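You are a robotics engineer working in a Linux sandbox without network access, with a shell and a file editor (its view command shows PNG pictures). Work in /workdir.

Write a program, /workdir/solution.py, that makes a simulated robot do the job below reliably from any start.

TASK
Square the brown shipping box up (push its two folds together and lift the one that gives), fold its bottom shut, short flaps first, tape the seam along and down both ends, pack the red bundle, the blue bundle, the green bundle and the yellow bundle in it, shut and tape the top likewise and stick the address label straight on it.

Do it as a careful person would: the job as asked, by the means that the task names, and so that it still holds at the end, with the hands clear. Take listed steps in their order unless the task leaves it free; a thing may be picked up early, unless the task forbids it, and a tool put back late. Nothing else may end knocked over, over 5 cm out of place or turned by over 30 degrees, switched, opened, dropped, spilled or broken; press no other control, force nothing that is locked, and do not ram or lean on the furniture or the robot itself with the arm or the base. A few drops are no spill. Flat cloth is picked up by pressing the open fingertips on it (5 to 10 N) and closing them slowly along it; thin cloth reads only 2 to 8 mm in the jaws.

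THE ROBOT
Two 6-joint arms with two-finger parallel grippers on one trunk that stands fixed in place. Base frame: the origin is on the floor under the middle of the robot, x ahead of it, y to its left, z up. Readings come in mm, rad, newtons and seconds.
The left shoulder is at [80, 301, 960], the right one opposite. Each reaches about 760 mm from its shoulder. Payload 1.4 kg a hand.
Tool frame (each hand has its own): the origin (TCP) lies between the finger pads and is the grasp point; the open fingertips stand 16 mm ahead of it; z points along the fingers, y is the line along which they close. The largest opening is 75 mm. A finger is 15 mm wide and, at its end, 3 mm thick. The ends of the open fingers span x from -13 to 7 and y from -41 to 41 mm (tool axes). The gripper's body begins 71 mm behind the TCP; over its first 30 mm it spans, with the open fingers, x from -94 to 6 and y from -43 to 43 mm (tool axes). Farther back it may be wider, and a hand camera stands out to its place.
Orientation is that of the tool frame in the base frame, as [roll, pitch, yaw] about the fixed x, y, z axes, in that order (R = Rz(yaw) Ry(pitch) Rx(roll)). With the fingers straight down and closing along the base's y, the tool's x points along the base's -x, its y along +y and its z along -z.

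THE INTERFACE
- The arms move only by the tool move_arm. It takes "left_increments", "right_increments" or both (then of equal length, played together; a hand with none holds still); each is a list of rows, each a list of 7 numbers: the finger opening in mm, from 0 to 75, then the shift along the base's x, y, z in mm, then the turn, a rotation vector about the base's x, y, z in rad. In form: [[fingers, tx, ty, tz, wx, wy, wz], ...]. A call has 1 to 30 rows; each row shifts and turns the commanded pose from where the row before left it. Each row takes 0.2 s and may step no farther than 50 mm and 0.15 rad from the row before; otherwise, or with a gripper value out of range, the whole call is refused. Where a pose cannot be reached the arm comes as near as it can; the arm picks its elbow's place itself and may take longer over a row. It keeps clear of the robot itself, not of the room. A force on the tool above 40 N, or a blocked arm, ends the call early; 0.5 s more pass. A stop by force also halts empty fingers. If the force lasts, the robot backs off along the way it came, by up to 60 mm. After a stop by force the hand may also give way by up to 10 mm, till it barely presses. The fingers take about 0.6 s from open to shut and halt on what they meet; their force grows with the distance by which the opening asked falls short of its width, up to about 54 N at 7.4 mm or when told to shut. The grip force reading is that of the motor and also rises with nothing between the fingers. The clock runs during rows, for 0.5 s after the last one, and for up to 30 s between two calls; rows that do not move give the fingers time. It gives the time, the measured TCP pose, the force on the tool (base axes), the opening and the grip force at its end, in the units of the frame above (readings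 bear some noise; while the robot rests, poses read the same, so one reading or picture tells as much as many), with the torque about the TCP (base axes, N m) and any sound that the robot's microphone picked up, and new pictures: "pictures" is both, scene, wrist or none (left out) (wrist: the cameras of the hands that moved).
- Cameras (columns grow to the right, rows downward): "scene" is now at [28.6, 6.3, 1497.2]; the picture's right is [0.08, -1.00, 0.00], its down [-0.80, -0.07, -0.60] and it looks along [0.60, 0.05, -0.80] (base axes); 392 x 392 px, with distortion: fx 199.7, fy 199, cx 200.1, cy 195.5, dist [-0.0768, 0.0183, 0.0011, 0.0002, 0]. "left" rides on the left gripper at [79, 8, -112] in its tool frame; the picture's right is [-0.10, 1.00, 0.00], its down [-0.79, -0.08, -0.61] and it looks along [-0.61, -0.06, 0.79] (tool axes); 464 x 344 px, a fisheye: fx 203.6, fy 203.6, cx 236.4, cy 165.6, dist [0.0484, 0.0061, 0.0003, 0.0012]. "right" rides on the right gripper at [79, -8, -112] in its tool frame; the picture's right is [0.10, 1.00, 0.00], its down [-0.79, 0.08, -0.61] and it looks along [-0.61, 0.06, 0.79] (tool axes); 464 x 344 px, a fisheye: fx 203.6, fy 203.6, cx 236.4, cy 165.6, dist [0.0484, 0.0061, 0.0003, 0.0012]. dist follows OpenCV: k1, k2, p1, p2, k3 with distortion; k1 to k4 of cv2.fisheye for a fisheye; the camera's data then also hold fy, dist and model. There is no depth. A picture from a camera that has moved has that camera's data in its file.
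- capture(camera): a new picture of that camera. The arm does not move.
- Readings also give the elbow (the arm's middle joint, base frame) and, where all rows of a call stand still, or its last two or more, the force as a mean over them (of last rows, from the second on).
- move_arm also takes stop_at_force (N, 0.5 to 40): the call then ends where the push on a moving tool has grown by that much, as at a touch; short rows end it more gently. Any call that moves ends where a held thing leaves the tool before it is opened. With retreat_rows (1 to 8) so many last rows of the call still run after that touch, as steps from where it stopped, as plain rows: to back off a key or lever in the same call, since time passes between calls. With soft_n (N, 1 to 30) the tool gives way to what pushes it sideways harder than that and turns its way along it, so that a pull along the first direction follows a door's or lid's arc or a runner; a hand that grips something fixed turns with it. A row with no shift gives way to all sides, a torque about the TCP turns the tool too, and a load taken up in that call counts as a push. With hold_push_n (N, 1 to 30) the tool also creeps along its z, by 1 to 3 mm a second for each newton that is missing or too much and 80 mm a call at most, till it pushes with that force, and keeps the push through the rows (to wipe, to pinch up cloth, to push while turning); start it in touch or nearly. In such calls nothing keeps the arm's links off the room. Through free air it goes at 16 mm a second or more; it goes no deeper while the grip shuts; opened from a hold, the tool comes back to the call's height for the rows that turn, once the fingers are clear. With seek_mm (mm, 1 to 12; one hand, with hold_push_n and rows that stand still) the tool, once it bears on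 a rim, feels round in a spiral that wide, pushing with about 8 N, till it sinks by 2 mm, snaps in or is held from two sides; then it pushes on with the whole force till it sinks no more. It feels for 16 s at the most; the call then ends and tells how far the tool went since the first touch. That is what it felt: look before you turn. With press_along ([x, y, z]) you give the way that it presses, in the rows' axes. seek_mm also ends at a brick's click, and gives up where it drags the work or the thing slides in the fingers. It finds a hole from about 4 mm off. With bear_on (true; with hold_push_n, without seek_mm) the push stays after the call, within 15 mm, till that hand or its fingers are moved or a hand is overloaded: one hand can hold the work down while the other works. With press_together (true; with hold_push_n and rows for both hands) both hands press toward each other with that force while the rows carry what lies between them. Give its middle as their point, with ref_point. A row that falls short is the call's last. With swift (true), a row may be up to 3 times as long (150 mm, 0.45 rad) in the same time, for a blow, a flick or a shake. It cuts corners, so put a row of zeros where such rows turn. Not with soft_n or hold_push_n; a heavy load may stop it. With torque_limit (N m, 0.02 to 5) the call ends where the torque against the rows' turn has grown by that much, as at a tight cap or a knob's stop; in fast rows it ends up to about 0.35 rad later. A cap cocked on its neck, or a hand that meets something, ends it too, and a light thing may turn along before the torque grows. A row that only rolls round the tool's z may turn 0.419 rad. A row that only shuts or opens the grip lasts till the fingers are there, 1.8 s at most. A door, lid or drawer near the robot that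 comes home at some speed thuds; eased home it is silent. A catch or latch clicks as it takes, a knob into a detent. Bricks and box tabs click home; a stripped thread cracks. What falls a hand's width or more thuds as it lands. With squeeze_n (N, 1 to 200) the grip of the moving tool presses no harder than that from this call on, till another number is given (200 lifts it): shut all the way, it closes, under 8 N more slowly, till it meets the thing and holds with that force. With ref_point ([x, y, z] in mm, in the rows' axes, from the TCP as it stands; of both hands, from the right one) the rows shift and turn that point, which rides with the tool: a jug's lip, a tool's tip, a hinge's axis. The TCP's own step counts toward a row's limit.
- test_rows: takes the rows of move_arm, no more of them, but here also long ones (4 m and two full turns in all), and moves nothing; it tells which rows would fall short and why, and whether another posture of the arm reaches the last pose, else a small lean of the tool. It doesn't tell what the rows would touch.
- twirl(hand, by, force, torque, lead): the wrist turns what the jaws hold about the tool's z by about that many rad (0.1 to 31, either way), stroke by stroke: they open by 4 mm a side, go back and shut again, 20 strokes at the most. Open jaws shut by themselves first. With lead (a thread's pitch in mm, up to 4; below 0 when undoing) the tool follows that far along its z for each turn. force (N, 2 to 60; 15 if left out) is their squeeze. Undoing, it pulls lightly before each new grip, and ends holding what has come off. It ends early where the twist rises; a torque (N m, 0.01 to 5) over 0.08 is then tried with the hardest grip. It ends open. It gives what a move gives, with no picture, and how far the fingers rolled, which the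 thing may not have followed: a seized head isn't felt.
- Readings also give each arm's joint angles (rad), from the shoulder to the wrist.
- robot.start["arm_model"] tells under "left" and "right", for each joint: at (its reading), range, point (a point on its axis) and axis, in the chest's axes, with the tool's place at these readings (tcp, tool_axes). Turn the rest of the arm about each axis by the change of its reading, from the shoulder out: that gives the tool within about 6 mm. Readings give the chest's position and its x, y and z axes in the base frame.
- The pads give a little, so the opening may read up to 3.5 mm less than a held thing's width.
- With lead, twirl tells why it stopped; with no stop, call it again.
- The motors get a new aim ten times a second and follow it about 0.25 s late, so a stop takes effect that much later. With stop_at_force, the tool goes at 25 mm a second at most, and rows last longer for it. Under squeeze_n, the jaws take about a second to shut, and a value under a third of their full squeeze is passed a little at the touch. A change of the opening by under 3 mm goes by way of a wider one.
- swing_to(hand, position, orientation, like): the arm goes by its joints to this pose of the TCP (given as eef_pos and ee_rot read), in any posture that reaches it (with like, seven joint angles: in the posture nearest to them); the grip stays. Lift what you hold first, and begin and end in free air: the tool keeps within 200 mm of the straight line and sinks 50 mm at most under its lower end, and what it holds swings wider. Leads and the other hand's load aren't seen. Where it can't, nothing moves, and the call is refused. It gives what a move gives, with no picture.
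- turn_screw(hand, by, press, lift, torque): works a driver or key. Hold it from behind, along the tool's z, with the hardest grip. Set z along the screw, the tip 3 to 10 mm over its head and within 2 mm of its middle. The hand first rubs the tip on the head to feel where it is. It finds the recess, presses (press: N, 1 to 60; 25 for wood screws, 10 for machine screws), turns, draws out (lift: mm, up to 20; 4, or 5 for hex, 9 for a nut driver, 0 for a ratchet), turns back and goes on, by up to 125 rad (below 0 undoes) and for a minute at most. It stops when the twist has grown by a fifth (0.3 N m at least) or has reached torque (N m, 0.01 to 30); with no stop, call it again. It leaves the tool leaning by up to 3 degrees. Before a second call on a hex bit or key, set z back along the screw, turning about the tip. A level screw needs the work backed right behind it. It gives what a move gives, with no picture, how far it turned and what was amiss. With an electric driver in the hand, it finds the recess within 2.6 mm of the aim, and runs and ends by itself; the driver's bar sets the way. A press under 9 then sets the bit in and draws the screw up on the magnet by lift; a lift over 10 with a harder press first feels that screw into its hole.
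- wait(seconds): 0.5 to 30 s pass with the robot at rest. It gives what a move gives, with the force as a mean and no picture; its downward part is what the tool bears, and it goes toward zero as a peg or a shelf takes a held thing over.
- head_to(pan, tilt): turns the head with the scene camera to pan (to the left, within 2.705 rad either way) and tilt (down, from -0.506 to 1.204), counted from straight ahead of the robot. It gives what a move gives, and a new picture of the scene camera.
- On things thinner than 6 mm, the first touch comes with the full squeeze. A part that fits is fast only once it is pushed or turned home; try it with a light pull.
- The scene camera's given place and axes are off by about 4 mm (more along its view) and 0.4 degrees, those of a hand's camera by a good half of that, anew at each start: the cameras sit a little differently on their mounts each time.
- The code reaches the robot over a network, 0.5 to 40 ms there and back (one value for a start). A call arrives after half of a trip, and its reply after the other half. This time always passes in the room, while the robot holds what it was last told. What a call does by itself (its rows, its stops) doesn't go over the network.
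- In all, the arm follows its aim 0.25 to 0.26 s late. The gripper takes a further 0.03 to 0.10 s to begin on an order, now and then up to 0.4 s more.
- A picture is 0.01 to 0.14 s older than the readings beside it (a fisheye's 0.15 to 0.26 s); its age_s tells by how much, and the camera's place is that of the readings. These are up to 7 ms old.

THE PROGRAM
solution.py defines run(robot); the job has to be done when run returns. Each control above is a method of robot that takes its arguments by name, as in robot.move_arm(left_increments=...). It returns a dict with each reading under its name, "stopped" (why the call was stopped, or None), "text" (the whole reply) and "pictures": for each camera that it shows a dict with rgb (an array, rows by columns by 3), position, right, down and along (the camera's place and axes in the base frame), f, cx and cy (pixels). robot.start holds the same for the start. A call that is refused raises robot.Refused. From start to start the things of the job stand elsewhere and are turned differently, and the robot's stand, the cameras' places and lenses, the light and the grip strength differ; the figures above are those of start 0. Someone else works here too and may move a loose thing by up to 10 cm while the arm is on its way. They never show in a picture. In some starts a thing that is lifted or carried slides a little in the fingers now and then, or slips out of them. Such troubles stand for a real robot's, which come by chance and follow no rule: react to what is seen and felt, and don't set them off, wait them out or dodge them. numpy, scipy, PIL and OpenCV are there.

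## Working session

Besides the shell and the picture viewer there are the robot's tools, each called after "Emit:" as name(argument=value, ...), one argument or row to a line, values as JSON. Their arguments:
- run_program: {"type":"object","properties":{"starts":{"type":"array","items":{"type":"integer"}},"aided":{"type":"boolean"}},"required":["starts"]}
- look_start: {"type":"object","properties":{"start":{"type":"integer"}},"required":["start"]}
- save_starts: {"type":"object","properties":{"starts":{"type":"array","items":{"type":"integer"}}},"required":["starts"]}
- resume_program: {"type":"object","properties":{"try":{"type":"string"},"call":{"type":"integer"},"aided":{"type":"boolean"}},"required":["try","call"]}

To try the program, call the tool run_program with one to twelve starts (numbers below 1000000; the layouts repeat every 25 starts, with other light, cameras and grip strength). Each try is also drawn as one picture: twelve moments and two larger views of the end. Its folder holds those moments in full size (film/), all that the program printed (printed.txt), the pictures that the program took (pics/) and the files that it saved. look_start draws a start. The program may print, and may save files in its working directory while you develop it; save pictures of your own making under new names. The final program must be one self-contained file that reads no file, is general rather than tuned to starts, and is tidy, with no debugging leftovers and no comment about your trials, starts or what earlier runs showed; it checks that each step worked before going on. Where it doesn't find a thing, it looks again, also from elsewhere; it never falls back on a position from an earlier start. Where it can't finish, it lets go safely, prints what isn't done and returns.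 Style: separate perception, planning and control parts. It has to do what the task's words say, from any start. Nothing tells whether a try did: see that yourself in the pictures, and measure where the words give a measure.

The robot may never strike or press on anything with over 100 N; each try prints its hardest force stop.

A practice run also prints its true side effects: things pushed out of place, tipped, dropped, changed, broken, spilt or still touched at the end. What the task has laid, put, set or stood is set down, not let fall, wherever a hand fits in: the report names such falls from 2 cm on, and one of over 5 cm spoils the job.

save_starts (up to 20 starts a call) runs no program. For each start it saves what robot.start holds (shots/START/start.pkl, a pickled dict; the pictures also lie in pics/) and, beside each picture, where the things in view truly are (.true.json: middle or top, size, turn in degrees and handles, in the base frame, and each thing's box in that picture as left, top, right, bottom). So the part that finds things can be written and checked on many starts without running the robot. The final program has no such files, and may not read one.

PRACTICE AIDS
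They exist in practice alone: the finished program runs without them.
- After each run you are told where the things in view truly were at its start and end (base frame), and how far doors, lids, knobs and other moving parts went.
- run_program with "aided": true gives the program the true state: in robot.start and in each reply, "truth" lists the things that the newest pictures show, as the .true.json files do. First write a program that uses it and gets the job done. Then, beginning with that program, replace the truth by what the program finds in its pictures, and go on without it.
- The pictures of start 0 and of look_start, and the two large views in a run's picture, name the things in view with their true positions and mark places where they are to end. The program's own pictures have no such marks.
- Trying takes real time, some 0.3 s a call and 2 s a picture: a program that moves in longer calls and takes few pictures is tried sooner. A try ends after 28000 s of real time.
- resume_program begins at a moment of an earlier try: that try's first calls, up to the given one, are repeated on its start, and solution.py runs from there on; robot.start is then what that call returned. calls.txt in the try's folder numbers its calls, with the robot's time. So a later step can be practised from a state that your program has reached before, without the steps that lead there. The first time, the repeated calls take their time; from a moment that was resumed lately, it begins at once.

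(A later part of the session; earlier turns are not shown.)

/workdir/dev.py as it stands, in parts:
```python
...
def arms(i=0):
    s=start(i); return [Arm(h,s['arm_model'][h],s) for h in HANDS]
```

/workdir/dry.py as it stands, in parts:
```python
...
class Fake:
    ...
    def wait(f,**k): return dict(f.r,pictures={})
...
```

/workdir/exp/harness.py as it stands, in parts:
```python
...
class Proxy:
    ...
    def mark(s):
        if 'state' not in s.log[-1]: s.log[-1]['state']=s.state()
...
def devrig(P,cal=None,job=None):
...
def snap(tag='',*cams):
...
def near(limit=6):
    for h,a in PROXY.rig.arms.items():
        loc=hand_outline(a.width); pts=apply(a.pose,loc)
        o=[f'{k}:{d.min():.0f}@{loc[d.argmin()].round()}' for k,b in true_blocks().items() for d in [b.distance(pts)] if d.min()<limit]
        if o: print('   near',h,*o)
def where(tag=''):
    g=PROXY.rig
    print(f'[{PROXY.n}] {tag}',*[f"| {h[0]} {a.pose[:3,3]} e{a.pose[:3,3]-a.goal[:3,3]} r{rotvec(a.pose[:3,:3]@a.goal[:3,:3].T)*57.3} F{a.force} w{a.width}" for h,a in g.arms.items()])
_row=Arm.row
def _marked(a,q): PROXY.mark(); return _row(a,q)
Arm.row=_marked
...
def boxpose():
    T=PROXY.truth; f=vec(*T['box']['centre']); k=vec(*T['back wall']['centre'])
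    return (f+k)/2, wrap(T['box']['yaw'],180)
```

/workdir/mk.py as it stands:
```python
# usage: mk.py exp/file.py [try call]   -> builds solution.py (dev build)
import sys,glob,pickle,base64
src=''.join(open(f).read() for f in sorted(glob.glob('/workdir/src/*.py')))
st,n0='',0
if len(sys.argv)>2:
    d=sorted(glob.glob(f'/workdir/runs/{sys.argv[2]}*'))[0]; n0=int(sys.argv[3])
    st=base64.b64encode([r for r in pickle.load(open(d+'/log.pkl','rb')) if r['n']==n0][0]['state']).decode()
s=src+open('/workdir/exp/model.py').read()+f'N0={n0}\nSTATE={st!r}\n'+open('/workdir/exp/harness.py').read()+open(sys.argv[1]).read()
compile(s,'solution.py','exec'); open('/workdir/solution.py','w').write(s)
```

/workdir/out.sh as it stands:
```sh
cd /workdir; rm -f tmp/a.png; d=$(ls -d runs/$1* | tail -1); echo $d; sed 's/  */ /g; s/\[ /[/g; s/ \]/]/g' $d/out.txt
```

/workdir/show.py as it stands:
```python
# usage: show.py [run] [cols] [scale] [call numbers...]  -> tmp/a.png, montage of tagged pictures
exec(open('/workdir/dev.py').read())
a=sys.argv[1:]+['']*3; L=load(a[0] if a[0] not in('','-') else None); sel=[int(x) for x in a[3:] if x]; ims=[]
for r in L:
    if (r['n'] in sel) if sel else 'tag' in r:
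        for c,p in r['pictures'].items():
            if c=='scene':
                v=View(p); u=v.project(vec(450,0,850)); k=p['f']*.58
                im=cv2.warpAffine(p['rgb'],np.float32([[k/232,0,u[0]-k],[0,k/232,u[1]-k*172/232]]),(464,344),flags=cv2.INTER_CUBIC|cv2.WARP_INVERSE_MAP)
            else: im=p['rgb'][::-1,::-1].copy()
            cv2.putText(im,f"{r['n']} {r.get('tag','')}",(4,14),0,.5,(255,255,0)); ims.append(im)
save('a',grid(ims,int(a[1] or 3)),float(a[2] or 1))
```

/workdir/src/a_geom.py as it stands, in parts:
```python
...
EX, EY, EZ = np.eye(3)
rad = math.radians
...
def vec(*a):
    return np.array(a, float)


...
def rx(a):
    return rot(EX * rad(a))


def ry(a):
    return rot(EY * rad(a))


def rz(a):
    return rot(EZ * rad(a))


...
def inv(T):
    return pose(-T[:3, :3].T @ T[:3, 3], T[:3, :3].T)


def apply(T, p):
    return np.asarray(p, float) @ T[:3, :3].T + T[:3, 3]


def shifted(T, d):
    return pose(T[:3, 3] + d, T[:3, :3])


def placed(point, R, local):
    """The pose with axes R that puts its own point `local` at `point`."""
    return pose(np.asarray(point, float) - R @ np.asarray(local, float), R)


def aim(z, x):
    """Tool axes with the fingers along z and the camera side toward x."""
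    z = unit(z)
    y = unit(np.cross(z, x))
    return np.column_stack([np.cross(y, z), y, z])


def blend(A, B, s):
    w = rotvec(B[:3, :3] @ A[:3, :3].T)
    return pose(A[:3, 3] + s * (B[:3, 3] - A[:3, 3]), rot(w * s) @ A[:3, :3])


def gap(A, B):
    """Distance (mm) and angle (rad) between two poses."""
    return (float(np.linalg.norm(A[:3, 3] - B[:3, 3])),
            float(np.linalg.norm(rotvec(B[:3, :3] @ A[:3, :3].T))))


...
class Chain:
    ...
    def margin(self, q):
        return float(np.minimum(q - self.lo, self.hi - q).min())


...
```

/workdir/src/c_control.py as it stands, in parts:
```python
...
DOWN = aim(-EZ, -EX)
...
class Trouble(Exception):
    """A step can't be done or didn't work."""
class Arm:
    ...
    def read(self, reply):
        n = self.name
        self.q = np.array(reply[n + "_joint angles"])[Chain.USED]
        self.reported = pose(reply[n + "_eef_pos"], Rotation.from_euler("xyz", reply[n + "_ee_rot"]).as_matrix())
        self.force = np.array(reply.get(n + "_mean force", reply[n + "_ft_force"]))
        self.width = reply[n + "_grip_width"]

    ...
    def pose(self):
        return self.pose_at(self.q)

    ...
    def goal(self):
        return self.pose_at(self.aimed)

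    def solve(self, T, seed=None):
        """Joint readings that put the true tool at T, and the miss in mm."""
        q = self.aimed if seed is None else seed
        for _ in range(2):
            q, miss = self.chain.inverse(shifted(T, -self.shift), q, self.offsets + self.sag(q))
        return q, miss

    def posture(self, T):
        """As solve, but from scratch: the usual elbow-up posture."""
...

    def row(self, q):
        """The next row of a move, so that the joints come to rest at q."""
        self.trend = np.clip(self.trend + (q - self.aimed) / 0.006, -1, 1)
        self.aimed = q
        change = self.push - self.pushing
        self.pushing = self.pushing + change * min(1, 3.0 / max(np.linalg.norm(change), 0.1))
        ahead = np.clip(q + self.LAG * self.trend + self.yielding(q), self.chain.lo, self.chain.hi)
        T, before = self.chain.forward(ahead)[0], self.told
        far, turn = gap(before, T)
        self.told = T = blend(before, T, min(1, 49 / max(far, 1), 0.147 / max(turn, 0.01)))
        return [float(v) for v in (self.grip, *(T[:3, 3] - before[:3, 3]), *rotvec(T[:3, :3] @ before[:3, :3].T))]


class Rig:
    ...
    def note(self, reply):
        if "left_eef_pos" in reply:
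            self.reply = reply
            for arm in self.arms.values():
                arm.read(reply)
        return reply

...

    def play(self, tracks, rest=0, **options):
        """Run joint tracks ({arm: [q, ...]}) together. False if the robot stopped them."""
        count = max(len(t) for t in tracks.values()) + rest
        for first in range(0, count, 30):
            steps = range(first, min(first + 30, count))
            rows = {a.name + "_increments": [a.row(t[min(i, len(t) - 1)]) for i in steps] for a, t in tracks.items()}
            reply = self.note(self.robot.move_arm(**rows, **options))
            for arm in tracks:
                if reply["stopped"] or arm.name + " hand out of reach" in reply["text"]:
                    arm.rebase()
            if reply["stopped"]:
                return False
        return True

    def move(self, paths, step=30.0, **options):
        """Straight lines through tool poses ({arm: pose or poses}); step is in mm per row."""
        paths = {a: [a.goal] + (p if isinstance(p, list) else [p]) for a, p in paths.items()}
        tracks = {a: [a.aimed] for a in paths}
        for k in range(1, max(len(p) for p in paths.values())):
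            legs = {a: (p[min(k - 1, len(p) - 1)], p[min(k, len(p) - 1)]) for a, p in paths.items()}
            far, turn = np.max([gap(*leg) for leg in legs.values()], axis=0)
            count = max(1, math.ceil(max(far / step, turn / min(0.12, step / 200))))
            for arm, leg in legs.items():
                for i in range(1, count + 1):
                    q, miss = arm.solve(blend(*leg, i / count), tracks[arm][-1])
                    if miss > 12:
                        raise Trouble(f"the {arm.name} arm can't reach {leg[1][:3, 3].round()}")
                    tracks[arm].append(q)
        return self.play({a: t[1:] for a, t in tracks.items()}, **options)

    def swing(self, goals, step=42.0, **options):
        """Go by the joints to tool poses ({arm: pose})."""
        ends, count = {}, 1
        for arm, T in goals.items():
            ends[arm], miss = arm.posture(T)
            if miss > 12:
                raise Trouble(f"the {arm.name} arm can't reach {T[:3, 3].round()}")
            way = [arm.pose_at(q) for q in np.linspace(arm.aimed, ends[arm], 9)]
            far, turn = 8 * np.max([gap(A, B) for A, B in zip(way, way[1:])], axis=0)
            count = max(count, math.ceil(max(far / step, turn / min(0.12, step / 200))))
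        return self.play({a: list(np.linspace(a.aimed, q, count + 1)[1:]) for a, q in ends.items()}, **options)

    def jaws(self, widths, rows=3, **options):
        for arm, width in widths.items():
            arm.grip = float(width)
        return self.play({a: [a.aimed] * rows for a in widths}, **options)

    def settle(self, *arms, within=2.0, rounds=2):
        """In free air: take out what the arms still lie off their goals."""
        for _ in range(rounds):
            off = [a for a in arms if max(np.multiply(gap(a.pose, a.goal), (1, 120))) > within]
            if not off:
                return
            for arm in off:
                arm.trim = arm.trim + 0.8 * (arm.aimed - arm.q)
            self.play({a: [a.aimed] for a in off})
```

View /workdir/tmp/a.png

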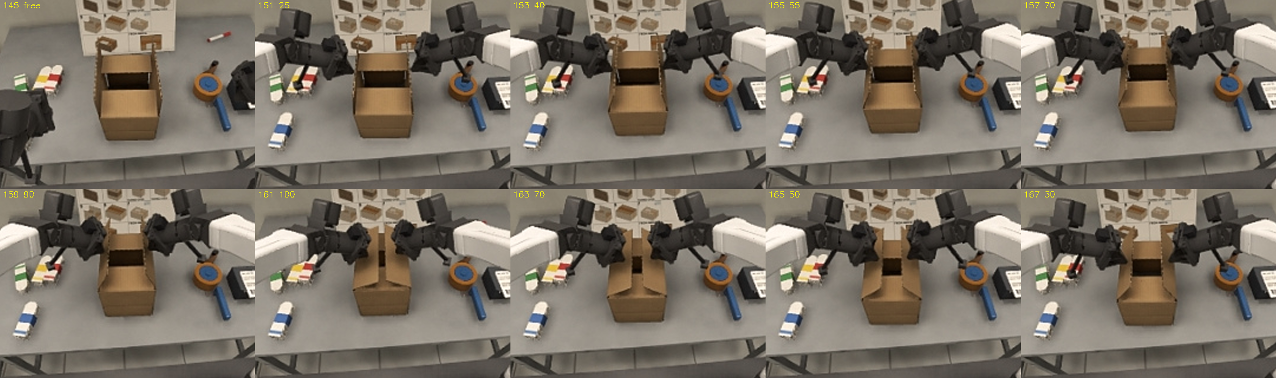

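```bash
cd /workdir
python3 - <<'E'
import re
s=open('/workdir/src/c_control.py').read()
s=s.replace('''    def row(self, q):
        """The next row of a move, so that the joints come to rest at q."""
''','''    def row(self, q, push=None):
        """The next row of a move, so that the joints come to rest at q."""
        if push is not None:
            self.push = push
''')
s=s.replace('''    def play(self, tracks, rest=0, **options):
        """Run joint tracks ({arm: [q, ...]}) together. False if the robot stopped them."""''','''    def play(self, tracks, rest=0, **options):
        """Run tracks ({arm: [(joints, push), ...]}) together. False if the robot stopped them."""''')
s=s.replace("[a.row(t[min(i, len(t) - 1)]) for i in steps]","[a.row(*t[min(i, len(t) - 1)]) for i in steps]")
a=s.index('    def move(self, paths'); b=s.index('    def swing(')
s=s[:a]+'''    def move(self, paths, step=30.0, **options):
        """Straight lines through {arm: stop or stops}, by step mm a row. A stop is a pose or (pose, push)."""
        stops = {a: [(a.goal, a.push)] for a in paths}
        for arm, path in paths.items():
            for stop in path if isinstance(path, list) else [path]:
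                stops[arm].append(stop if isinstance(stop, tuple) else (stop, stops[arm][-1][1]))
        tracks = {a: [(a.aimed, a.push)] for a in paths}
        for k in range(1, max(len(p) for p in stops.values())):
            legs = {a: (*p[min(k - 1, len(p) - 1)], *p[min(k, len(p) - 1)]) for a, p in stops.items()}
            far, turn = np.max([gap(A, B) for A, _, B, _ in legs.values()], axis=0)
            count = max(1, math.ceil(max(far / step, turn / min(0.12, step / 200))))
            for arm, (A, push_a, B, push_b) in legs.items():
                for s in np.arange(1, count + 1) / count:
                    q, miss = arm.solve(blend(A, B, s), tracks[arm][-1][0])
                    if miss > 12:
                        raise Trouble(f"the {arm.name} arm can't reach {B[:3, 3].round()}")
                    tracks[arm].append((q, (1 - s) * np.asarray(push_a) + s * np.asarray(push_b)))
        return self.play({a: t[1:] for a, t in tracks.items()}, **options)

'''+s[b:]
s=s.replace("{a: list(np.linspace(a.aimed, q, count + 1)[1:]) for a, q in ends.items()}","{a: list(zip(np.linspace(a.aimed, q, count + 1)[1:])) for a, q in ends.items()}")
s=s.replace("{a: [a.aimed] * rows for a in widths}","{a: [(a.aimed,)] * rows for a in widths}").replace("{a: [a.aimed] for a in off}","{a: [(a.aimed,)] for a in off}")
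open('/workdir/src/c_control.py','w').write(s)
h=open('/workdir/exp/harness.py').read().replace("def _marked(a,q): PROXY.mark(); return _row(a,q)","def _marked(a,*q): PROXY.mark(); return _row(a,*q)")
open('/workdir/exp/harness.py','w').write(h)
E
cat > exp/e19.py <<'E'
ROL=vec(235,-30,0)
def gun(c,s,a,h,th):
    u=-s*math.cos(rad(th))-EZ*math.sin(rad(th)); v=-s*math.sin(rad(th))+EZ*math.cos(rad(th))
    return placed(c+s*a+EZ*h,np.column_stack([u,v,np.cross(u,v)]),ROL)
def gunpose(P):
    t=P.truth['blue tape gun']; print('   gun',{k:t[k] for k in('centre','yaw','tilt','handles','foot_top_z')})
def main(P):
    g=devrig(P,6); L,R=g.left,g.right; A=(L,R); snap()
    c,yaw=boxpose(); C=pose((c[0],c[1],927),rz(yaw))
    def hand(a,ang,F=0,r=66):
        s=a.side; d=vec(0,-s*math.sin(rad(ang)),math.cos(rad(ang))); n=vec(0,s*math.cos(rad(ang)),math.sin(rad(ang)))
        return C@placed(vec(0,87*s,0)+r*d+2*n,rz(-75*s)@ry(-np.interp(ang,[0,90],[60,50]))@DOWN,(np.interp(ang,[30,50],[-13,6]),0,16)), -F*C[:3,:3]@n
    a0=30
    for top in (50,70,90):
        g.move({a:[hand(a,x,x/13) for x in np.linspace(a0,top,4)[1:]] for a in A},12,rest=2); a0=top; snap(str(top))
        print('      ',*[f'e{a.pose[:3,3]-a.goal[:3,3]} F{a.force}' for a in A])
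    for k in range(3):
        g.note(P.wait(seconds=3)); snap('w'); print('      ',*[f'e{a.pose[:3,3]-a.goal[:3,3]} F{a.force}' for a in A])
    g.move({a:[hand(a,x,max(0,x-60)/13) for x in range(80,20,-10)] for a in A},15); snap('released')
    g.move({a:shifted(a.goal,(-30,a.side*120,0)) for a in A})
    gunpose(P); t=P.truth['blue tape gun']; G=pose(t['handles'][0],rz(t['yaw']))
    hold=pose((30,0,-4),aim((.26,0,-.97),-EX)); R.grip=55
    g.swing({R:G@hold@pose((0,0,-70))}); g.settle(R); g.move({R:G@hold},15,rest=2); g.settle(R); g.jaws({R:0},rows=5); where(); near()
    R.load=(apply(inv(hold),(110,10,0)),4.0)
    G1=pose((350,-370,769),rz(58))
    g.move({R:[shifted(G,(0,0,15))@hold,shifted(G1,(0,0,15))@hold]},20,rest=2); snap('lifted'); gunpose(P); where()
    g.move({R:G1@hold},8); R.load=None; g.jaws({R:0}); g.jaws({R:55}); g.move({R:R.goal@pose((0,0,-90))}); snap('turned'); gunpose(P)
    t=P.truth['blue tape gun']; G=pose(t['handles'][0],rz(t['yaw']))
    hold=pose((40,0,-6),aim((.17,0,-.98),EX))
    g.swing({R:G@hold@pose((0,0,-80))}); g.settle(R); g.move({R:G@hold},15,rest=2); g.settle(R); g.jaws({R:0},rows=5); where(); near(); snap('rev','right','scene'); gunpose(P)
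    R.load=(apply(inv(hold),(110,10,0)),4.0)
    g.move({R:shifted(R.goal,(0,0,120))},15,rest=2); where(); snap('up','right','scene'); gunpose(P)
E
python3 mk.py exp/e19.py 024 167; python3 dry.py 024 167
```

```text
Traceback (most recent call last):
  File "/workdir/solution.py", line 519, in run
    try: main(P)
         ~~~~^^^
  File "/workdir/solution.py", line 558, in main
    g.swing({R:G@hold@pose((0,0,-80))}); g.settle(R); g.move({R:G@hold},15,rest=2); g.settle(R); g.jaws({R:0},rows=5); where(); near(); snap('rev','right','scene'); gunpose(P)
    ~~~~~~~^^^^^^^^^^^^^^^^^^^^^^^^^^^^
  File "/workdir/solution.py", line 409, in swing
    raise Trouble(f"the {arm.name} arm can't reach {T[:3, 3].round()}")
<run_path>.Trouble: the right arm can't reach [ 406. -347.  842.]
END call 196 real 0 cpu 1
```

Emit:
resume_program(
  try="024_start6",
  call=167,
  aided=true,
)

```text
start 6: the program ran to its end; ended at 330 s after 40 calls; force stops 0; side effects: ct gun is still touched; picture: runs/025_start6/film.png
truly, at the start (base frame, mm): red bundle middle [571.0, 227.0, 757.0], turned -179.0 degrees; brown shipping box inside top [415.0, 60.0, 828.0], turned -90.0 degrees; blue bundle middle [379.0, 372.0, 757.0], turned 169.0 degrees; green bundle middle [566.0, 431.0, 757.0], turned 16.0 degrees; yellow bundle middle [589.0, 305.0, 757.0], turned 177.0 degrees; address label middle [435.0, -470.0, 815.0], turned -90.0 degrees; brown shipping box back bottom flap middle [366.0, -110.0, 752.0], turned to 0.0 degrees (shut 90.0, open 0.0); brown shipping box front bottom flap middle [366.0, 60.0, 742.0], turned to 0.0 degrees (shut 90.0, open 0.0); brown shipping box left bottom flap middle [370.0, 95.0, 749.0], turned to 0.0 degrees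 (shut 90.0, open 0.0); brown shipping box back wall middle [460.0, -110.0, 752.0], turned to 178.0 degrees (shut 90.0, open 0.0); brown shipping box left wall middle [460.0, 95.0, 749.0], turned to 2.0 degrees (shut 90.0, open 0.0); brown shipping box back top flap middle [554.0, -110.0, 752.0], turned to 0.0 degrees (shut 90.0, open 0.0); brown shipping box front top flap middle [554.0, 60.0, 742.0], turned to 0.0 degrees (shut 90.0, open 0.0); brown shipping box left top flap middle [550.0, 95.0, 749.0], turned to 0.0 degrees (shut 90.0, open 0.0); blue tape gun middle [473.0, -326.0, 769.0], turned 2.0 degrees
truly, at the end (base frame, mm): brown shipping box middle [464.0, -84.0, 876.0], turned -5.0 degrees; red bundle middle [606.0, 301.0, 757.0], turned 168.0 degrees; brown shipping box inside top [471.0, 2.0, 921.0], turned -5.0 degrees; blue bundle middle [379.0, 372.0, 757.0], turned 169.0 degrees; green bundle middle [566.0, 431.0, 757.0], turned 16.0 degrees; yellow bundle middle [603.0, 348.0, 757.0], turned 168.0 degrees; address label middle [435.0, -470.0, 815.0], turned -90.0 degrees; blue tape gun middle [386.0, -279.0, 884.0], turned 59.0 degrees; brown shipping box back bottom flap middle [476.0, 54.0, 953.0], turned to 53.1 degrees (shut 90.0, open 0.0); brown shipping box back wall middle [479.0, 89.0, 876.0], turned to 90.2 degrees (shut 90.0, open 0.0); label feeder middle [461.0, -470.0, 777.0], turned -90.0 degrees; brown shipping box left bottom flap middle [393.0, 9.0, 925.0], turned to 87.6 degrees (shut 90.0, open 0.0); brown shipping box left wall middle [350.0, 13.0, 876.0], turned to 89.8 degrees (shut 90.0, open 0.0); brown shipping box back top flap middle [479.0, 88.0, 783.0], turned to 1.0 degrees (shut 90.0, open 0.0); brown shipping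 box right bottom flap middle [550.0, -4.0, 925.0], turned to 87.7 degrees (shut 90.0, open 0.0); brown shipping box front bottom flap middle [467.0, -50.0, 953.0], turned to 53.0 degrees (shut 90.0, open 0.0)
truly, parts that move: brown shipping box back bottom flap turns from 90 (shut) to 0 (open) degrees: 0 at the start, -1 to 90.3 on the way, 53.1 at the end; brown shipping box front bottom flap turns from 90 (shut) to 0 (open) degrees: 0 at the start, 0 to 90.3 on the way, 53 at the end; brown shipping box left bottom flap turns from 90 (shut) to 0 (open) degrees: 0 at the start, 0 to 90 on the way, 87.6 at the end; brown shipping box back wall turns from 90 (shut) to 0 (open) degrees: 178 at the start, 90.1 to 178 on the way, 90.2 at the end; brown shipping box left wall turns from 90 (shut) to 0 (open) degrees: 2 at the start, 2 to 89.9 on the way, 89.8 at the end; brown shipping box back top flap turns from 90 (shut) to 0 (open) degrees: 0 at the start, 0 to 1.3 on the way, 1 at the end; brown shipping box front top flap turns from 90 (shut) to 0 (open) degrees: 0 at the start, 0 to 0.6 on the way, 0.4 at the end; brown shipping box left top flap turns from 90 (shut) to 0 (open) degrees: 0 at the start, 0 to 1.1 on the way, 1.1 at the end
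```

```bash
cd /workdir; sh out.sh; python3 show.py - 5 0.55
```

```text
runs/025_start6
[168] t=278.3 : kbf=33 ktf=1 kw=91 box[451.0, -86.0, 876.0] yaw-3.0 tilt90 fbf=29 ftf=1 lbf=86 lw=89 rbf=86 rw=89
[170] t=280.2 50: kbf=49 ktf=1 kw=90 box[462.0, -84.0, 876.0] yaw-5.0 tilt90 fbf=46 ftf=1 lbf=87 lw=90 rbf=87 rw=90
 e[-3.4 9.4 -5.] F[-3.7 4.8 -0.1] e[-2.3 -8.1 -5.8] F[-4.7 -5.4 0.3]
[172] t=281.8 70: kbf=70 ktf=1 kw=90 box[462.0, -84.0, 876.0] yaw-5.0 tilt90 fbf=66 ftf=0 lbf=89 lw=90 rbf=89 rw=90
 e[-3.6 11.4 -3.4] F[-3.3 5. 4.4] e[-2.3 -10.3 0.3] F[-3.8 -6. 4.8]
[174] t=283.4 90: kbf=90 ktf=1 kw=90 box[462.0, -84.0, 876.0] yaw-5.0 tilt90 fbf=90 ftf=0 lbf=90 lw=90 rbf=90 rw=90
 e[-2. 5.1 -2.1] F[0.2 0.8 7.3] e[0.2 -4.6 1.6] F[-0.4 -1. 6.9]
[176] t=287.0 w: kbf=90 ktf=1 kw=90 box[462.0, -84.0, 876.0] yaw-5.0 tilt90 fbf=90 ftf=0 lbf=90 lw=90 rbf=90 rw=90
 e[-1.2 4.8 -2.1] F[0.7 0.6 7.8] e[-0.1 -3.7 1.3] F[-0.1 -0.6 7.1]
[178] t=290.6 w: kbf=90 ktf=1 kw=90 box[462.0, -84.0, 876.0] yaw-5.0 tilt90 fbf=90 ftf=0 lbf=90 lw=90 rbf=90 rw=90
 e[-1.4 4. -2.4] F[0.3 0.3 7.8] e[0.5 -3.5 1.6] F[-0.1 -0.7 7.1]
[180] t=294.1 w: kbf=90 ktf=1 kw=90 box[462.0, -84.0, 876.0] yaw-5.0 tilt90 fbf=90 ftf=0 lbf=90 lw=90 rbf=90 rw=90
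 e[-1. 3.8 -2.2] F[0.1 0.6 8.] e[1.3 -3.3 1.2] F[-0.3 -0.4 7.2]
[182] t=296.1 released: kbf=53 ktf=1 kw=90 box[464.0, -84.0, 876.0] yaw-5.0 tilt90 fbf=53 ftf=0 lbf=88 lw=90 rbf=88 rw=90
 gun {'centre': [474.0, -329.0, 769.0], 'yaw': 1.0, 'tilt': 0, 'handles': [[380.0, -347.0, 769.0]], 'foot_top_z': [740.0, 798.0]}
[189] | l [427.2 199.4 985.9] e[1.5 2.7 2.7] r[0.4 -1.1 0.3] F[1.6 -0.1 -0.7] w0.0 | r [411. -346.7 765.6] e[1.1 -0.2 0.6] r[-0.3 -0.1 -0.3] F[-3.6 0.2 1.2] w21.8
 near right roll:6@[-57. 29. -25.] handle:-3@[6. -11. -14.]
[191] t=310.2 lifted: kbf=53 ktf=1 kw=90 box[464.0, -84.0, 876.0] yaw-5.0 tilt90 fbf=53 lbf=88 lw=90 rbf=88
 gun {'centre': [385.0, -279.0, 779.0], 'yaw': 59.0, 'tilt': 0, 'handles': [[351.0, -368.0, 779.0]], 'foot_top_z': [750.0, 809.0]}
[191] | l [427.6 200.1 986.5] e[1.9 3.4 3.4] r[0.4 -1.2 0.4] F[1.5 -0.2 -1.] w0.0 | r [367. -343.5 776.4] e[1.1 1.1 -3.6] r[0.4 0.2 0.1] F[3.2 -0.2 -6.2] w21.8
[196] t=315.5 turned: kbf=53 ktf=1 kw=90 box[464.0, -84.0, 876.0] yaw-5.0 tilt90 fbf=53 lbf=88 lw=90 rbf=88
 gun {'centre': [387.0, -279.0, 769.0], 'yaw': 59.0, 'tilt': 0, 'handles': [[353.0, -368.0, 769.0]], 'foot_top_z': [740.0, 798.0]}
[202] | l [427.5 200.1 987.2] e[1.8 3.4 4.] r[0.4 -1.3 0.4] F[1.6 -0.2 -0.5] w0.0 | r [373.5 -333.3 763.3] e[-0.1 0.4 0.4] r[-0.1 -0.1 -0.3] F[-0.4 -1. 3.2] w21.8
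 near right table:5@[-13. -14. 16.] handle:-1@[-57. 11. -25.]
[204] t=327.7 rev: kbf=53 ktf=1 kw=90 box[464.0, -84.0, 876.0] yaw-5.0 tilt90 fbf=53 lbf=88 lw=90 rbf=88
 gun {'centre': [387.0, -279.0, 769.0], 'yaw': 59.0, 'tilt': 0, 'handles': [[353.0, -368.0, 769.0]], 'foot_top_z': [740.0, 798.0]}
[205] | l [427.5 199.9 987.4] e[1.8 3.1 4.2] r[0.3 -1.3 0.3] F[1.8 -0.2 -0.8] w0.0 | r [373.9 -333.2 880.4] e[0.9 0.4 -2.1] r[-0.2 0.1 -0.4] F[-0.2 -0.3 -6.] w21.8
[207] t=330.4 up: kbf=53 ktf=1 kw=90 box[464.0, -84.0, 876.0] yaw-5.0 tilt90 fbf=53 lbf=88 lw=90 rbf=88
 gun {'centre': [386.0, -279.0, 884.0], 'yaw': 59.0, 'tilt': 1, 'handles': [[352.0, -368.0, 885.0]], 'foot_top_z': [854.0, 915.0]}
END call 207 real 49 cpu 1
```

View /workdir/tmp/a.png

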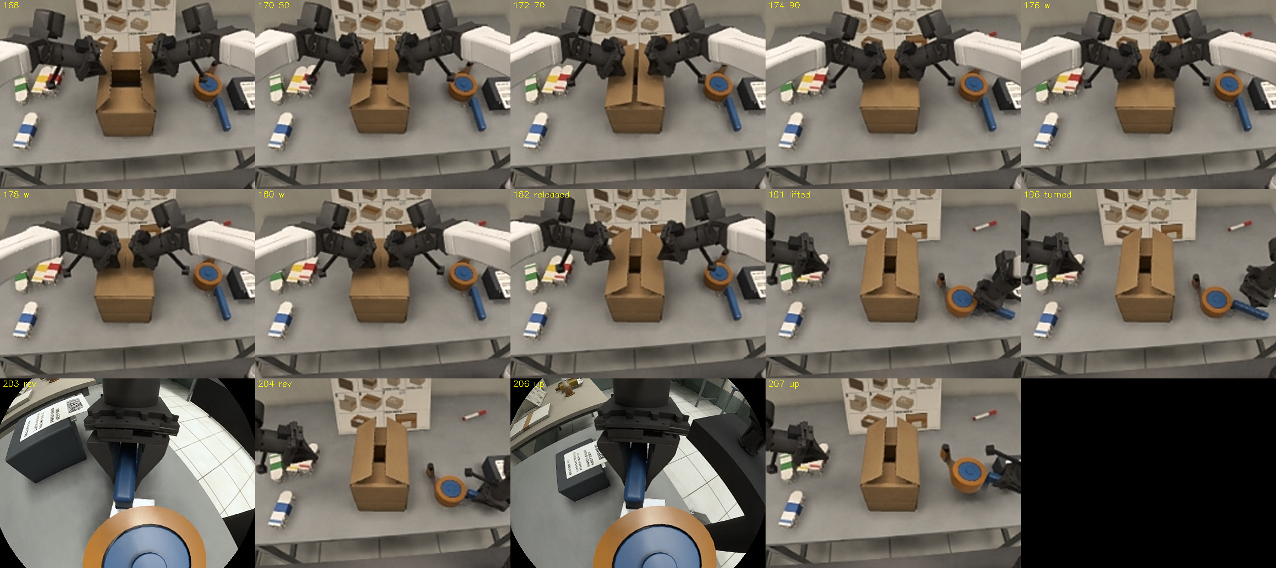

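```bash
cd /workdir
cat >> exp/harness.py <<'E'
ROL=vec(235,-30,0)
def gun(c,s,a,h,th):
    u=-s*math.cos(rad(th))-EZ*math.sin(rad(th)); v=-s*math.sin(rad(th))+EZ*math.cos(rad(th))
    return placed(c+s*a+EZ*h,np.column_stack([u,v,np.cross(u,v)]),ROL)
def gunpose(P):
    t=P.truth['blue tape gun']; print('   gun',{k:t[k] for k in('centre','yaw','tilt','handles','foot_top_z')})
E
cat > exp/e20.py <<'E'
def main(P):
    g=devrig(P,6); L,R=g.left,g.right; A=(L,R)
    C=pose((471.5,2.5,929),rz(-5)); c=C[:3,3]; s=-C[:3,0]
    hold=pose((40,0,-6),aim((.17,0,-.98),EX)); R.push_point=apply(inv(hold),ROL)
    def at(a,h,th,F=(0,0)): return gun(c,s,a,h,th)@hold, s*F[0]+EZ*F[1]
    def info(tag,*cams):
        print('   roller',apply(inv(C)@R.pose,R.push_point),'goal',apply(inv(C)@R.goal,R.push_point),'F',R.force,g.reply['right_wrist_torque'],'w',R.width,'L',L.force); snap(tag,'scene',*cams)
        print('  ',[(k,P.seen[k]) for k in P.seen if 'tape' in k and 'gun' not in k])
    L.grip=75; L.push_point=vec(6,0,16)
    TL=C@placed((-70,0,0),rz(-40)@ry(-42)@DOWN,(6,0,16))
    g.move({L:[shifted(L.goal,(0,0,30)),shifted(TL,(0,0,70))]}); g.settle(L)
    g.move({L:[(shifted(TL,(0,0,45)),vec(0,0,0)),(shifted(TL,(0,0,25)),vec(0,0,-6)),(TL,vec(0,0,-11))]},8,rest=3); where(); snap('held','scene','left')
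    g.swing({R:shifted(at(-100,40,75)[0],(0,-130,0))}); g.move({R:[at(-160,20,85),at(-160,-55,85)]}); g.settle(R); info('ready'); gunpose(P); near()
    g.move({R:[at(-136,-55,85),at(-136,-55,85,(3,0))]},6,rest=3); info('touch')
    g.move({R:at(-136,0,85,(3,0))},6,rest=2); info('up')
    g.move({R:[at(-132,9,78,(2,-2)),at(-124,12,70,(0,-3)),at(-100,12,60,(0,-3))]},6,rest=2); info('over')
    g.move({R:at(-65,12,60,(0,-3))},6,rest=2); info('along','left'); gunpose(P)
E
python3 mk.py exp/e20.py 025 207; python3 dry.py 025 207
```

```text
Traceback (most recent call last):
  File "/workdir/solution.py", line 519, in run
    try: main(P)
         ~~~~^^^
  File "/workdir/solution.py", line 547, in main
    g.swing({R:shifted(at(-100,40,75)[0],(0,-130,0))}); g.move({R:[at(-160,20,85),at(-160,-55,85)]}); g.settle(R); info('ready'); gunpose(P); near()
                                                        ~~~~~~^^^^^^^^^^^^^^^^^^^^^^^^^^^^^^^^^^^^^^
  File "/workdir/solution.py", line 399, in move
    raise Trouble(f"the {arm.name} arm can't reach {B[:3, 3].round()}")
<run_path>.Trouble: the right arm can't reach [ 644.   -7. 1146.]
END call 214 real 0 cpu 1
```

```bash
cd /workdir; cat > tmp/t.py <<'E'
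exec(open('/workdir/dev.py').read())
L,R=arms()
ROL=vec(235,-30,0)
def gun(c,s,a,h,th):
    u=-s*math.cos(rad(th))-EZ*math.sin(rad(th)); v=-s*math.sin(rad(th))+EZ*math.cos(rad(th))
    return placed(c+s*a+EZ*h,np.column_stack([u,v,np.cross(u,v)]),ROL)
path=[(-156,-55,85),(-136,-55,85),(-136,0,75),(-124,12,65),(0,12,55),(124,12,45),(136,0,45),(136,-65,48),(136,-65,65)]
for top in (929,846):
  for ga,u in ((70,40),(80,40),(90,40),(100,40)):
    hold=pose((u,0,-6),aim((math.cos(rad(ga)),0,-math.sin(rad(ga))),EX))
    for yaw in (0,-20,-40):
        o=[]
        for x in (400,440,480):
            for y in (-50,0,50,100):
                c=vec(x,y,top); s=-rz(yaw)@EX; q=None; m=9
                for p in path:
                    T=gun(c,s,*p)@hold
                    q,e=R.posture(T) if q is None else R.solve(T,q)
                    m=min(m,R.chain.margin(q) if e<1 else -e/100)
                o.append('%3d'%(m*100))
            o.append('|')
        print(top,ga,'%3d'%yaw,*o)
E
python3 tmp/t.py
```

```text
929 70   0 -75 -21 -45 -197 | -233 -272 -325 -385 | -328 -364 -443 -435 |
929 70 -20  53  67  76  70 |  53  60  50  28 |   1 -43 -36 -52 |
929 70 -40  63  63  63  63 |  74  72  71  70 |  83  81  79  69 |
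929 80   0  19  25  35 -14 | -25 -26 -43 -226 | -338 -321 -277 -341 |
929 80 -20  37  52  67  77 |  38  53  65  69 |  42  54  46  22 |
929 80 -40  72  74  74  74 |  76  85  83  82 |  75  86  92  90 |
929 90   0   7  13  25  40 |  10  18  27 -32 |  -6 -16 -195 -246 |
929 90 -20  23  39  57  61 |  26  41  58  61 |  31  46  58  58 |
929 90 -40  56  62  68  77 |  59  62  69  78 |  59  63  70  80 |
929 100   0 -27   4  18  25 |  -6  11  22 -27 | -50 -56 -106 -220 |
929 100 -20  12  28  28  33 |  17  27  29  34 |  24  27  30  35 |
929 100 -40  27  32  39  48 |  28  33  41  50 |  30  35  43  53 |
846 70   0  -4   9  25   4 | -26 -85 -40 -93 | -270 -307 -355 -416 |
846 70 -20  30  49  69  85 |  31  49  70  72 |  34  53  49  25 |
846 70 -40  63  63  63  63 |  72  72  71  70 |  79  81  79  78 |
846 80   0 -67  -7  15  33 | -40   3  19  -9 | -58 -45 -131 -68 |
846 80 -20  16  35  47  55 |  18  37  47  55 |  23  42  48  56 |
846 80 -40  52  62  73  74 |  53  61  72  82 |  53  61  72  84 |
846 90   0 -126 -29  -2   6 | -65 -10   1   9 |  -6  -1 -16 -146 |
846 90 -20  -5   6  15  25 |  -1   7  16  26 |   2   9  18  28 |
846 90 -40  17  27  38  51 |  18  28  40  52 |  20  30  42  54 |
846 100   0 -177 -146 -145 -93 | -174 -151 -127 -80 | -186 -155 -108 -148 |
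846 100 -20 -138 -101 -51  -8 | -142 -91 -44  -1 | -123 -76 -32   2 |
846 100 -40 -50  -9   8  20 | -41  -1  12  23 | -29   2  15  27 |
```

```bash
cd /workdir
python3 - <<'E'
s=open('/workdir/exp/e20.py').read()
s=s.replace("    C=pose((471.5,2.5,929),rz(-5)); c=C[:3,3]; s=-C[:3,0]\n","""    B0=pose((471.5,2.5,927),rz(-5)); B1=pose((440,30,927),rz(-25))
    grasp=pose((0,87,0),rx(53))@pose((-106,0,60),ry(-70)@DOWN); L.grip=30
    g.swing({L:shifted(B0@grasp@pose((0,0,-60)),(0,80,0))}); g.move({L:B0@grasp@pose((0,0,-60))}); g.settle(L); g.move({L:B0@grasp},15); g.jaws({L:0},rows=4); where()
    g.move({L:[blend(B0,B1,k/4)@grasp for k in (1,2,3,4)]},15,rest=2); g.jaws({L:30}); g.move({L:L.goal@pose((0,0,-60))}); g.move({L:shifted(L.goal,(0,100,30))}); snap('turned')
    c,yaw=boxpose(); C=pose((c[0],c[1],929),rz(yaw)); c=C[:3,3]; s=-C[:3,0]; print(c,yaw)
""").replace("rz(-40)@ry(-42)","rz(-25)@ry(-42)")
open('/workdir/exp/e20.py','w').write(s)
E
python3 mk.py exp/e20.py 025 207; python3 dry.py 025 207
```

```text
Traceback (most recent call last):
  File "/workdir/solution.py", line 519, in run
    try: main(P)
         ~~~~^^^
  File "/workdir/solution.py", line 551, in main
    g.swing({R:shifted(at(-100,40,75)[0],(0,-130,0))}); g.move({R:[at(-160,20,85),at(-160,-55,85)]}); g.settle(R); info('ready'); gunpose(P); near()
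                                                        ~~~~~~^^^^^^^^^^^^^^^^^^^^^^^^^^^^^^^^^^^^^^
  File "/workdir/solution.py", line 399, in move
    raise Trouble(f"the {arm.name} arm can't reach {B[:3, 3].round()}")
<run_path>.Trouble: the right arm can't reach [ 644.   -7. 1146.]
END call 225 real 0 cpu 1
```

Emit:
resume_program(
  try="025_start6",
  call=207,
  aided=true,
)

```text
start 6: the program ran to its end; ended at 377 s after 31 calls; force stops 0; side effects: ct back bottom is still touched; ct front bottom is still touched; ct gun is still touched; picture: runs/026_start6/film.png
truly, at the start (base frame, mm): red bundle middle [571.0, 227.0, 757.0], turned -179.0 degrees; brown shipping box inside top [415.0, 60.0, 828.0], turned -90.0 degrees; blue bundle middle [379.0, 372.0, 757.0], turned 169.0 degrees; green bundle middle [566.0, 431.0, 757.0], turned 16.0 degrees; yellow bundle middle [589.0, 305.0, 757.0], turned 177.0 degrees; address label middle [435.0, -470.0, 815.0], turned -90.0 degrees; brown shipping box back bottom flap middle [366.0, -110.0, 752.0], turned to 0.0 degrees (shut 90.0, open 0.0); brown shipping box front bottom flap middle [366.0, 60.0, 742.0], turned to 0.0 degrees (shut 90.0, open 0.0); brown shipping box left bottom flap middle [370.0, 95.0, 749.0], turned to 0.0 degrees (shut 90.0, open 0.0); brown shipping box back wall middle [460.0, -110.0, 752.0], turned to 178.0 degrees (shut 90.0, open 0.0); brown shipping box left wall middle [460.0, 95.0, 749.0], turned to 2.0 degrees (shut 90.0, open 0.0); brown shipping box back top flap middle [554.0, -110.0, 752.0], turned to 0.0 degrees (shut 90.0, open 0.0); brown shipping box front top flap middle [554.0, 60.0, 742.0], turned to 0.0 degrees (shut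 90.0, open 0.0); brown shipping box left top flap middle [550.0, 95.0, 749.0], turned to 0.0 degrees (shut 90.0, open 0.0); blue tape gun middle [473.0, -326.0, 769.0], turned 2.0 degrees
truly, at the end (base frame, mm): brown shipping box middle [404.0, -48.0, 876.0], turned -25.0 degrees; red bundle middle [606.0, 301.0, 757.0], turned 168.0 degrees; brown shipping box inside top [440.0, 31.0, 921.0], turned -25.0 degrees; blue bundle middle [379.0, 372.0, 757.0], turned 169.0 degrees; green bundle middle [566.0, 431.0, 757.0], turned 16.0 degrees; yellow bundle middle [603.0, 348.0, 757.0], turned 168.0 degrees; address label middle [435.0, -470.0, 815.0], turned -90.0 degrees; brown shipping box left bottom flap middle [369.0, 64.0, 923.0], turned to 90.0 degrees (shut 90.0, open 0.0); brown shipping box left wall middle [330.0, 82.0, 876.0], turned to 89.7 degrees (shut 90.0, open 0.0); blue tape gun middle [512.0, -28.0, 1065.0], turned -35.0 degrees; brown shipping box front bottom flap middle [422.0, -9.0, 929.0], turned to 87.6 degrees (shut 90.0, open 0.0); brown shipping box back bottom flap middle [459.0, 70.0, 927.0], turned to 90.3 degrees (shut 90.0, open 0.0); brown shipping box back wall middle [478.0, 109.0, 876.0], turned to 90.3 degrees (shut 90.0, open 0.0); brown shipping box right bottom flap middle [512.0, -3.0, 923.0], turned to 90.0 degrees (shut 90.0, open 0.0); brown shipping box left top flap middle [331.0, 82.0, 786.0], turned to 1.0 degrees (shut 90.0, open 0.0); brown shipping box front top flap middle [404.0, -48.0, 783.0], turned to 0.2 degrees (shut 90.0, open 0.0)
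truly, parts that move: brown shipping box back bottom flap turns from 90 (shut) to 0 (open) degrees: 0 at the start, 0 to 90.3 on the way, 90.3 at the end; brown shipping box front bottom flap turns from 90 (shut) to 0 (open) degrees: 0 at the start, 0 to 90.3 on the way, 87.6 at the end; brown shipping box left bottom flap turns from 90 (shut) to 0 (open) degrees: 0 at the start, 0 to 90 on the way, 90 at the end; brown shipping box back wall turns from 90 (shut) to 0 (open) degrees: 178 at the start, 90.1 to 178 on the way, 90.3 at the end; brown shipping box left wall turns from 90 (shut) to 0 (open) degrees: 2 at the start, 2 to 89.9 on the way, 89.7 at the end; brown shipping box back top flap turns from 90 (shut) to 0 (open) degrees: 0 at the start, 0 to 2.2 on the way, 1.7 at the end; brown shipping box front top flap turns from 90 (shut) to 0 (open) degrees: 0 at the start, -0.2 to 0.6 on the way, 0.2 at the end; brown shipping box left top flap turns from 90 (shut) to 0 (open) degrees: 0 at the start, 0 to 1 on the way, 1 at the end
```

```bash
cd /workdir; sh out.sh; python3 show.py - 3 0.9
```

```text
runs/026_start6
[213] | l [369.3 55.9 963.1] e[-0. 5.1 0.] r[0.9 -0.2 -0.] F[-1.1 -0.2 1.7] w2.6 | r [375.1 -333.7 881.9] e[2.1 -0. -0.6] r[-0.3 -0.2 -0.3] F[0.1 -0.2 -6.4] w21.8
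[218] t=346.8 turned: kbf=53 ktf=2 kw=90 box[405.0, -48.0, 876.0] yaw-25.0 tilt90 fbf=53 ftf=0 lbf=88 ltf=1 lw=90 rbf=88 rtf=-0
[441. 31. 929.] -25.0
[222] | l [365. 63.6 944.4] e[-8.5 -1.8 -0.5] r[-0.9 2.5 -0.6] F[-2.2 1.3 16.4] w74.1 | r [376.5 -334.2 883.7] e[3.5 -0.5 1.1] r[-0.4 -0.4 -0.4] F[0.3 -0.2 -5.7] w21.8
[224] t=354.3 held: kbf=90 ktf=2 kw=90 box[405.0, -47.0, 876.0] yaw-25.0 tilt90 fbf=88 ftf=-0 lbf=90 ltf=1 lw=90 rw=90
 roller [161.3 4. -52.] goal [160. 0. -55.] F [-0.1 0.8 -2.7] [0.11, 0.12, 0.04] w 21.8 L [-2.8 0.7 15.6]
[229] t=364.6 ready: kbf=90 ktf=2 kw=90 box[405.0, -48.0, 876.0] yaw-25.0 tilt90 fbf=88 ftf=0 lbf=90 ltf=1 lw=90 rw=90
 []
 gun {'centre': [614.0, -53.0, 1019.0], 'yaw': -11.0, 'tilt': 92, 'handles': [[588.0, -44.0, 1110.0]], 'foot_top_z': [859.0, 1179.0]}
 near left back bottom flap:-2@[6. 37. 16.] left bottom flap:2@[6. 40. 16.] front bottom flap:-1@[6. -37. 16.]
 roller [135.7 -2. -75.6] goal [136. -0.1 -55.] F [7.8 -0.6 -3.6] [-0.17, -0.36, 0.08] w 21.8 L [-2.9 1.6 16.4]
[231] t=366.8 touch: kbf=90 ktf=2 kw=90 box[405.0, -48.0, 876.0] yaw-25.0 tilt90 fbf=88 ftf=0 lbf=90 ltf=1 lw=90 rw=90
 []
 roller [135.4 -0.3 -25.1] goal [136. -0. -0.] F [1.3 -1.4 -7.] [-0.11, -0.51, 0.11] w 21.8 L [-2.6 1.5 16.4]
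[233] t=369.8 up: kbf=90 ktf=2 kw=90 box[405.0, -48.0, 876.0] yaw-25.0 tilt90 fbf=88 ftf=0 lbf=90 ltf=1 lw=90 rw=90
 []
 roller [134.4 -22.2 -16.5] goal [100. -0.1 12.] F [8.7 0.6 -3.3] [-0.09, -0.44, 0.23] w 21.8 L [-3.1 1.2 16.6]
[235] t=375.0 over: kbf=90 ktf=2 kw=90 box[405.0, -48.0, 876.0] yaw-25.0 tilt90 fbf=88 ftf=0 lbf=90 ltf=1 lw=90 rw=90
 []
 roller [131. -29.2 -1.3] goal [65. -0. 12.] F [11.8 -1.8 -3.2] [-0.39, -0.98, 0.38] w 21.8 L [-3.6 1.5 16.9]
[238] t=377.2 along: kbf=90 ktf=2 kw=90 box[404.0, -48.0, 876.0] yaw-25.0 tilt90 fbf=88 ftf=0 lbf=90 ltf=1 lw=90 rw=90
 []
 gun {'centre': [512.0, -28.0, 1065.0], 'yaw': -35.0, 'tilt': 88, 'handles': [[453.0, 12.0, 1128.0]], 'foot_top_z': [905.0, 1225.0]}
END call 238 real 62 cpu 1
```

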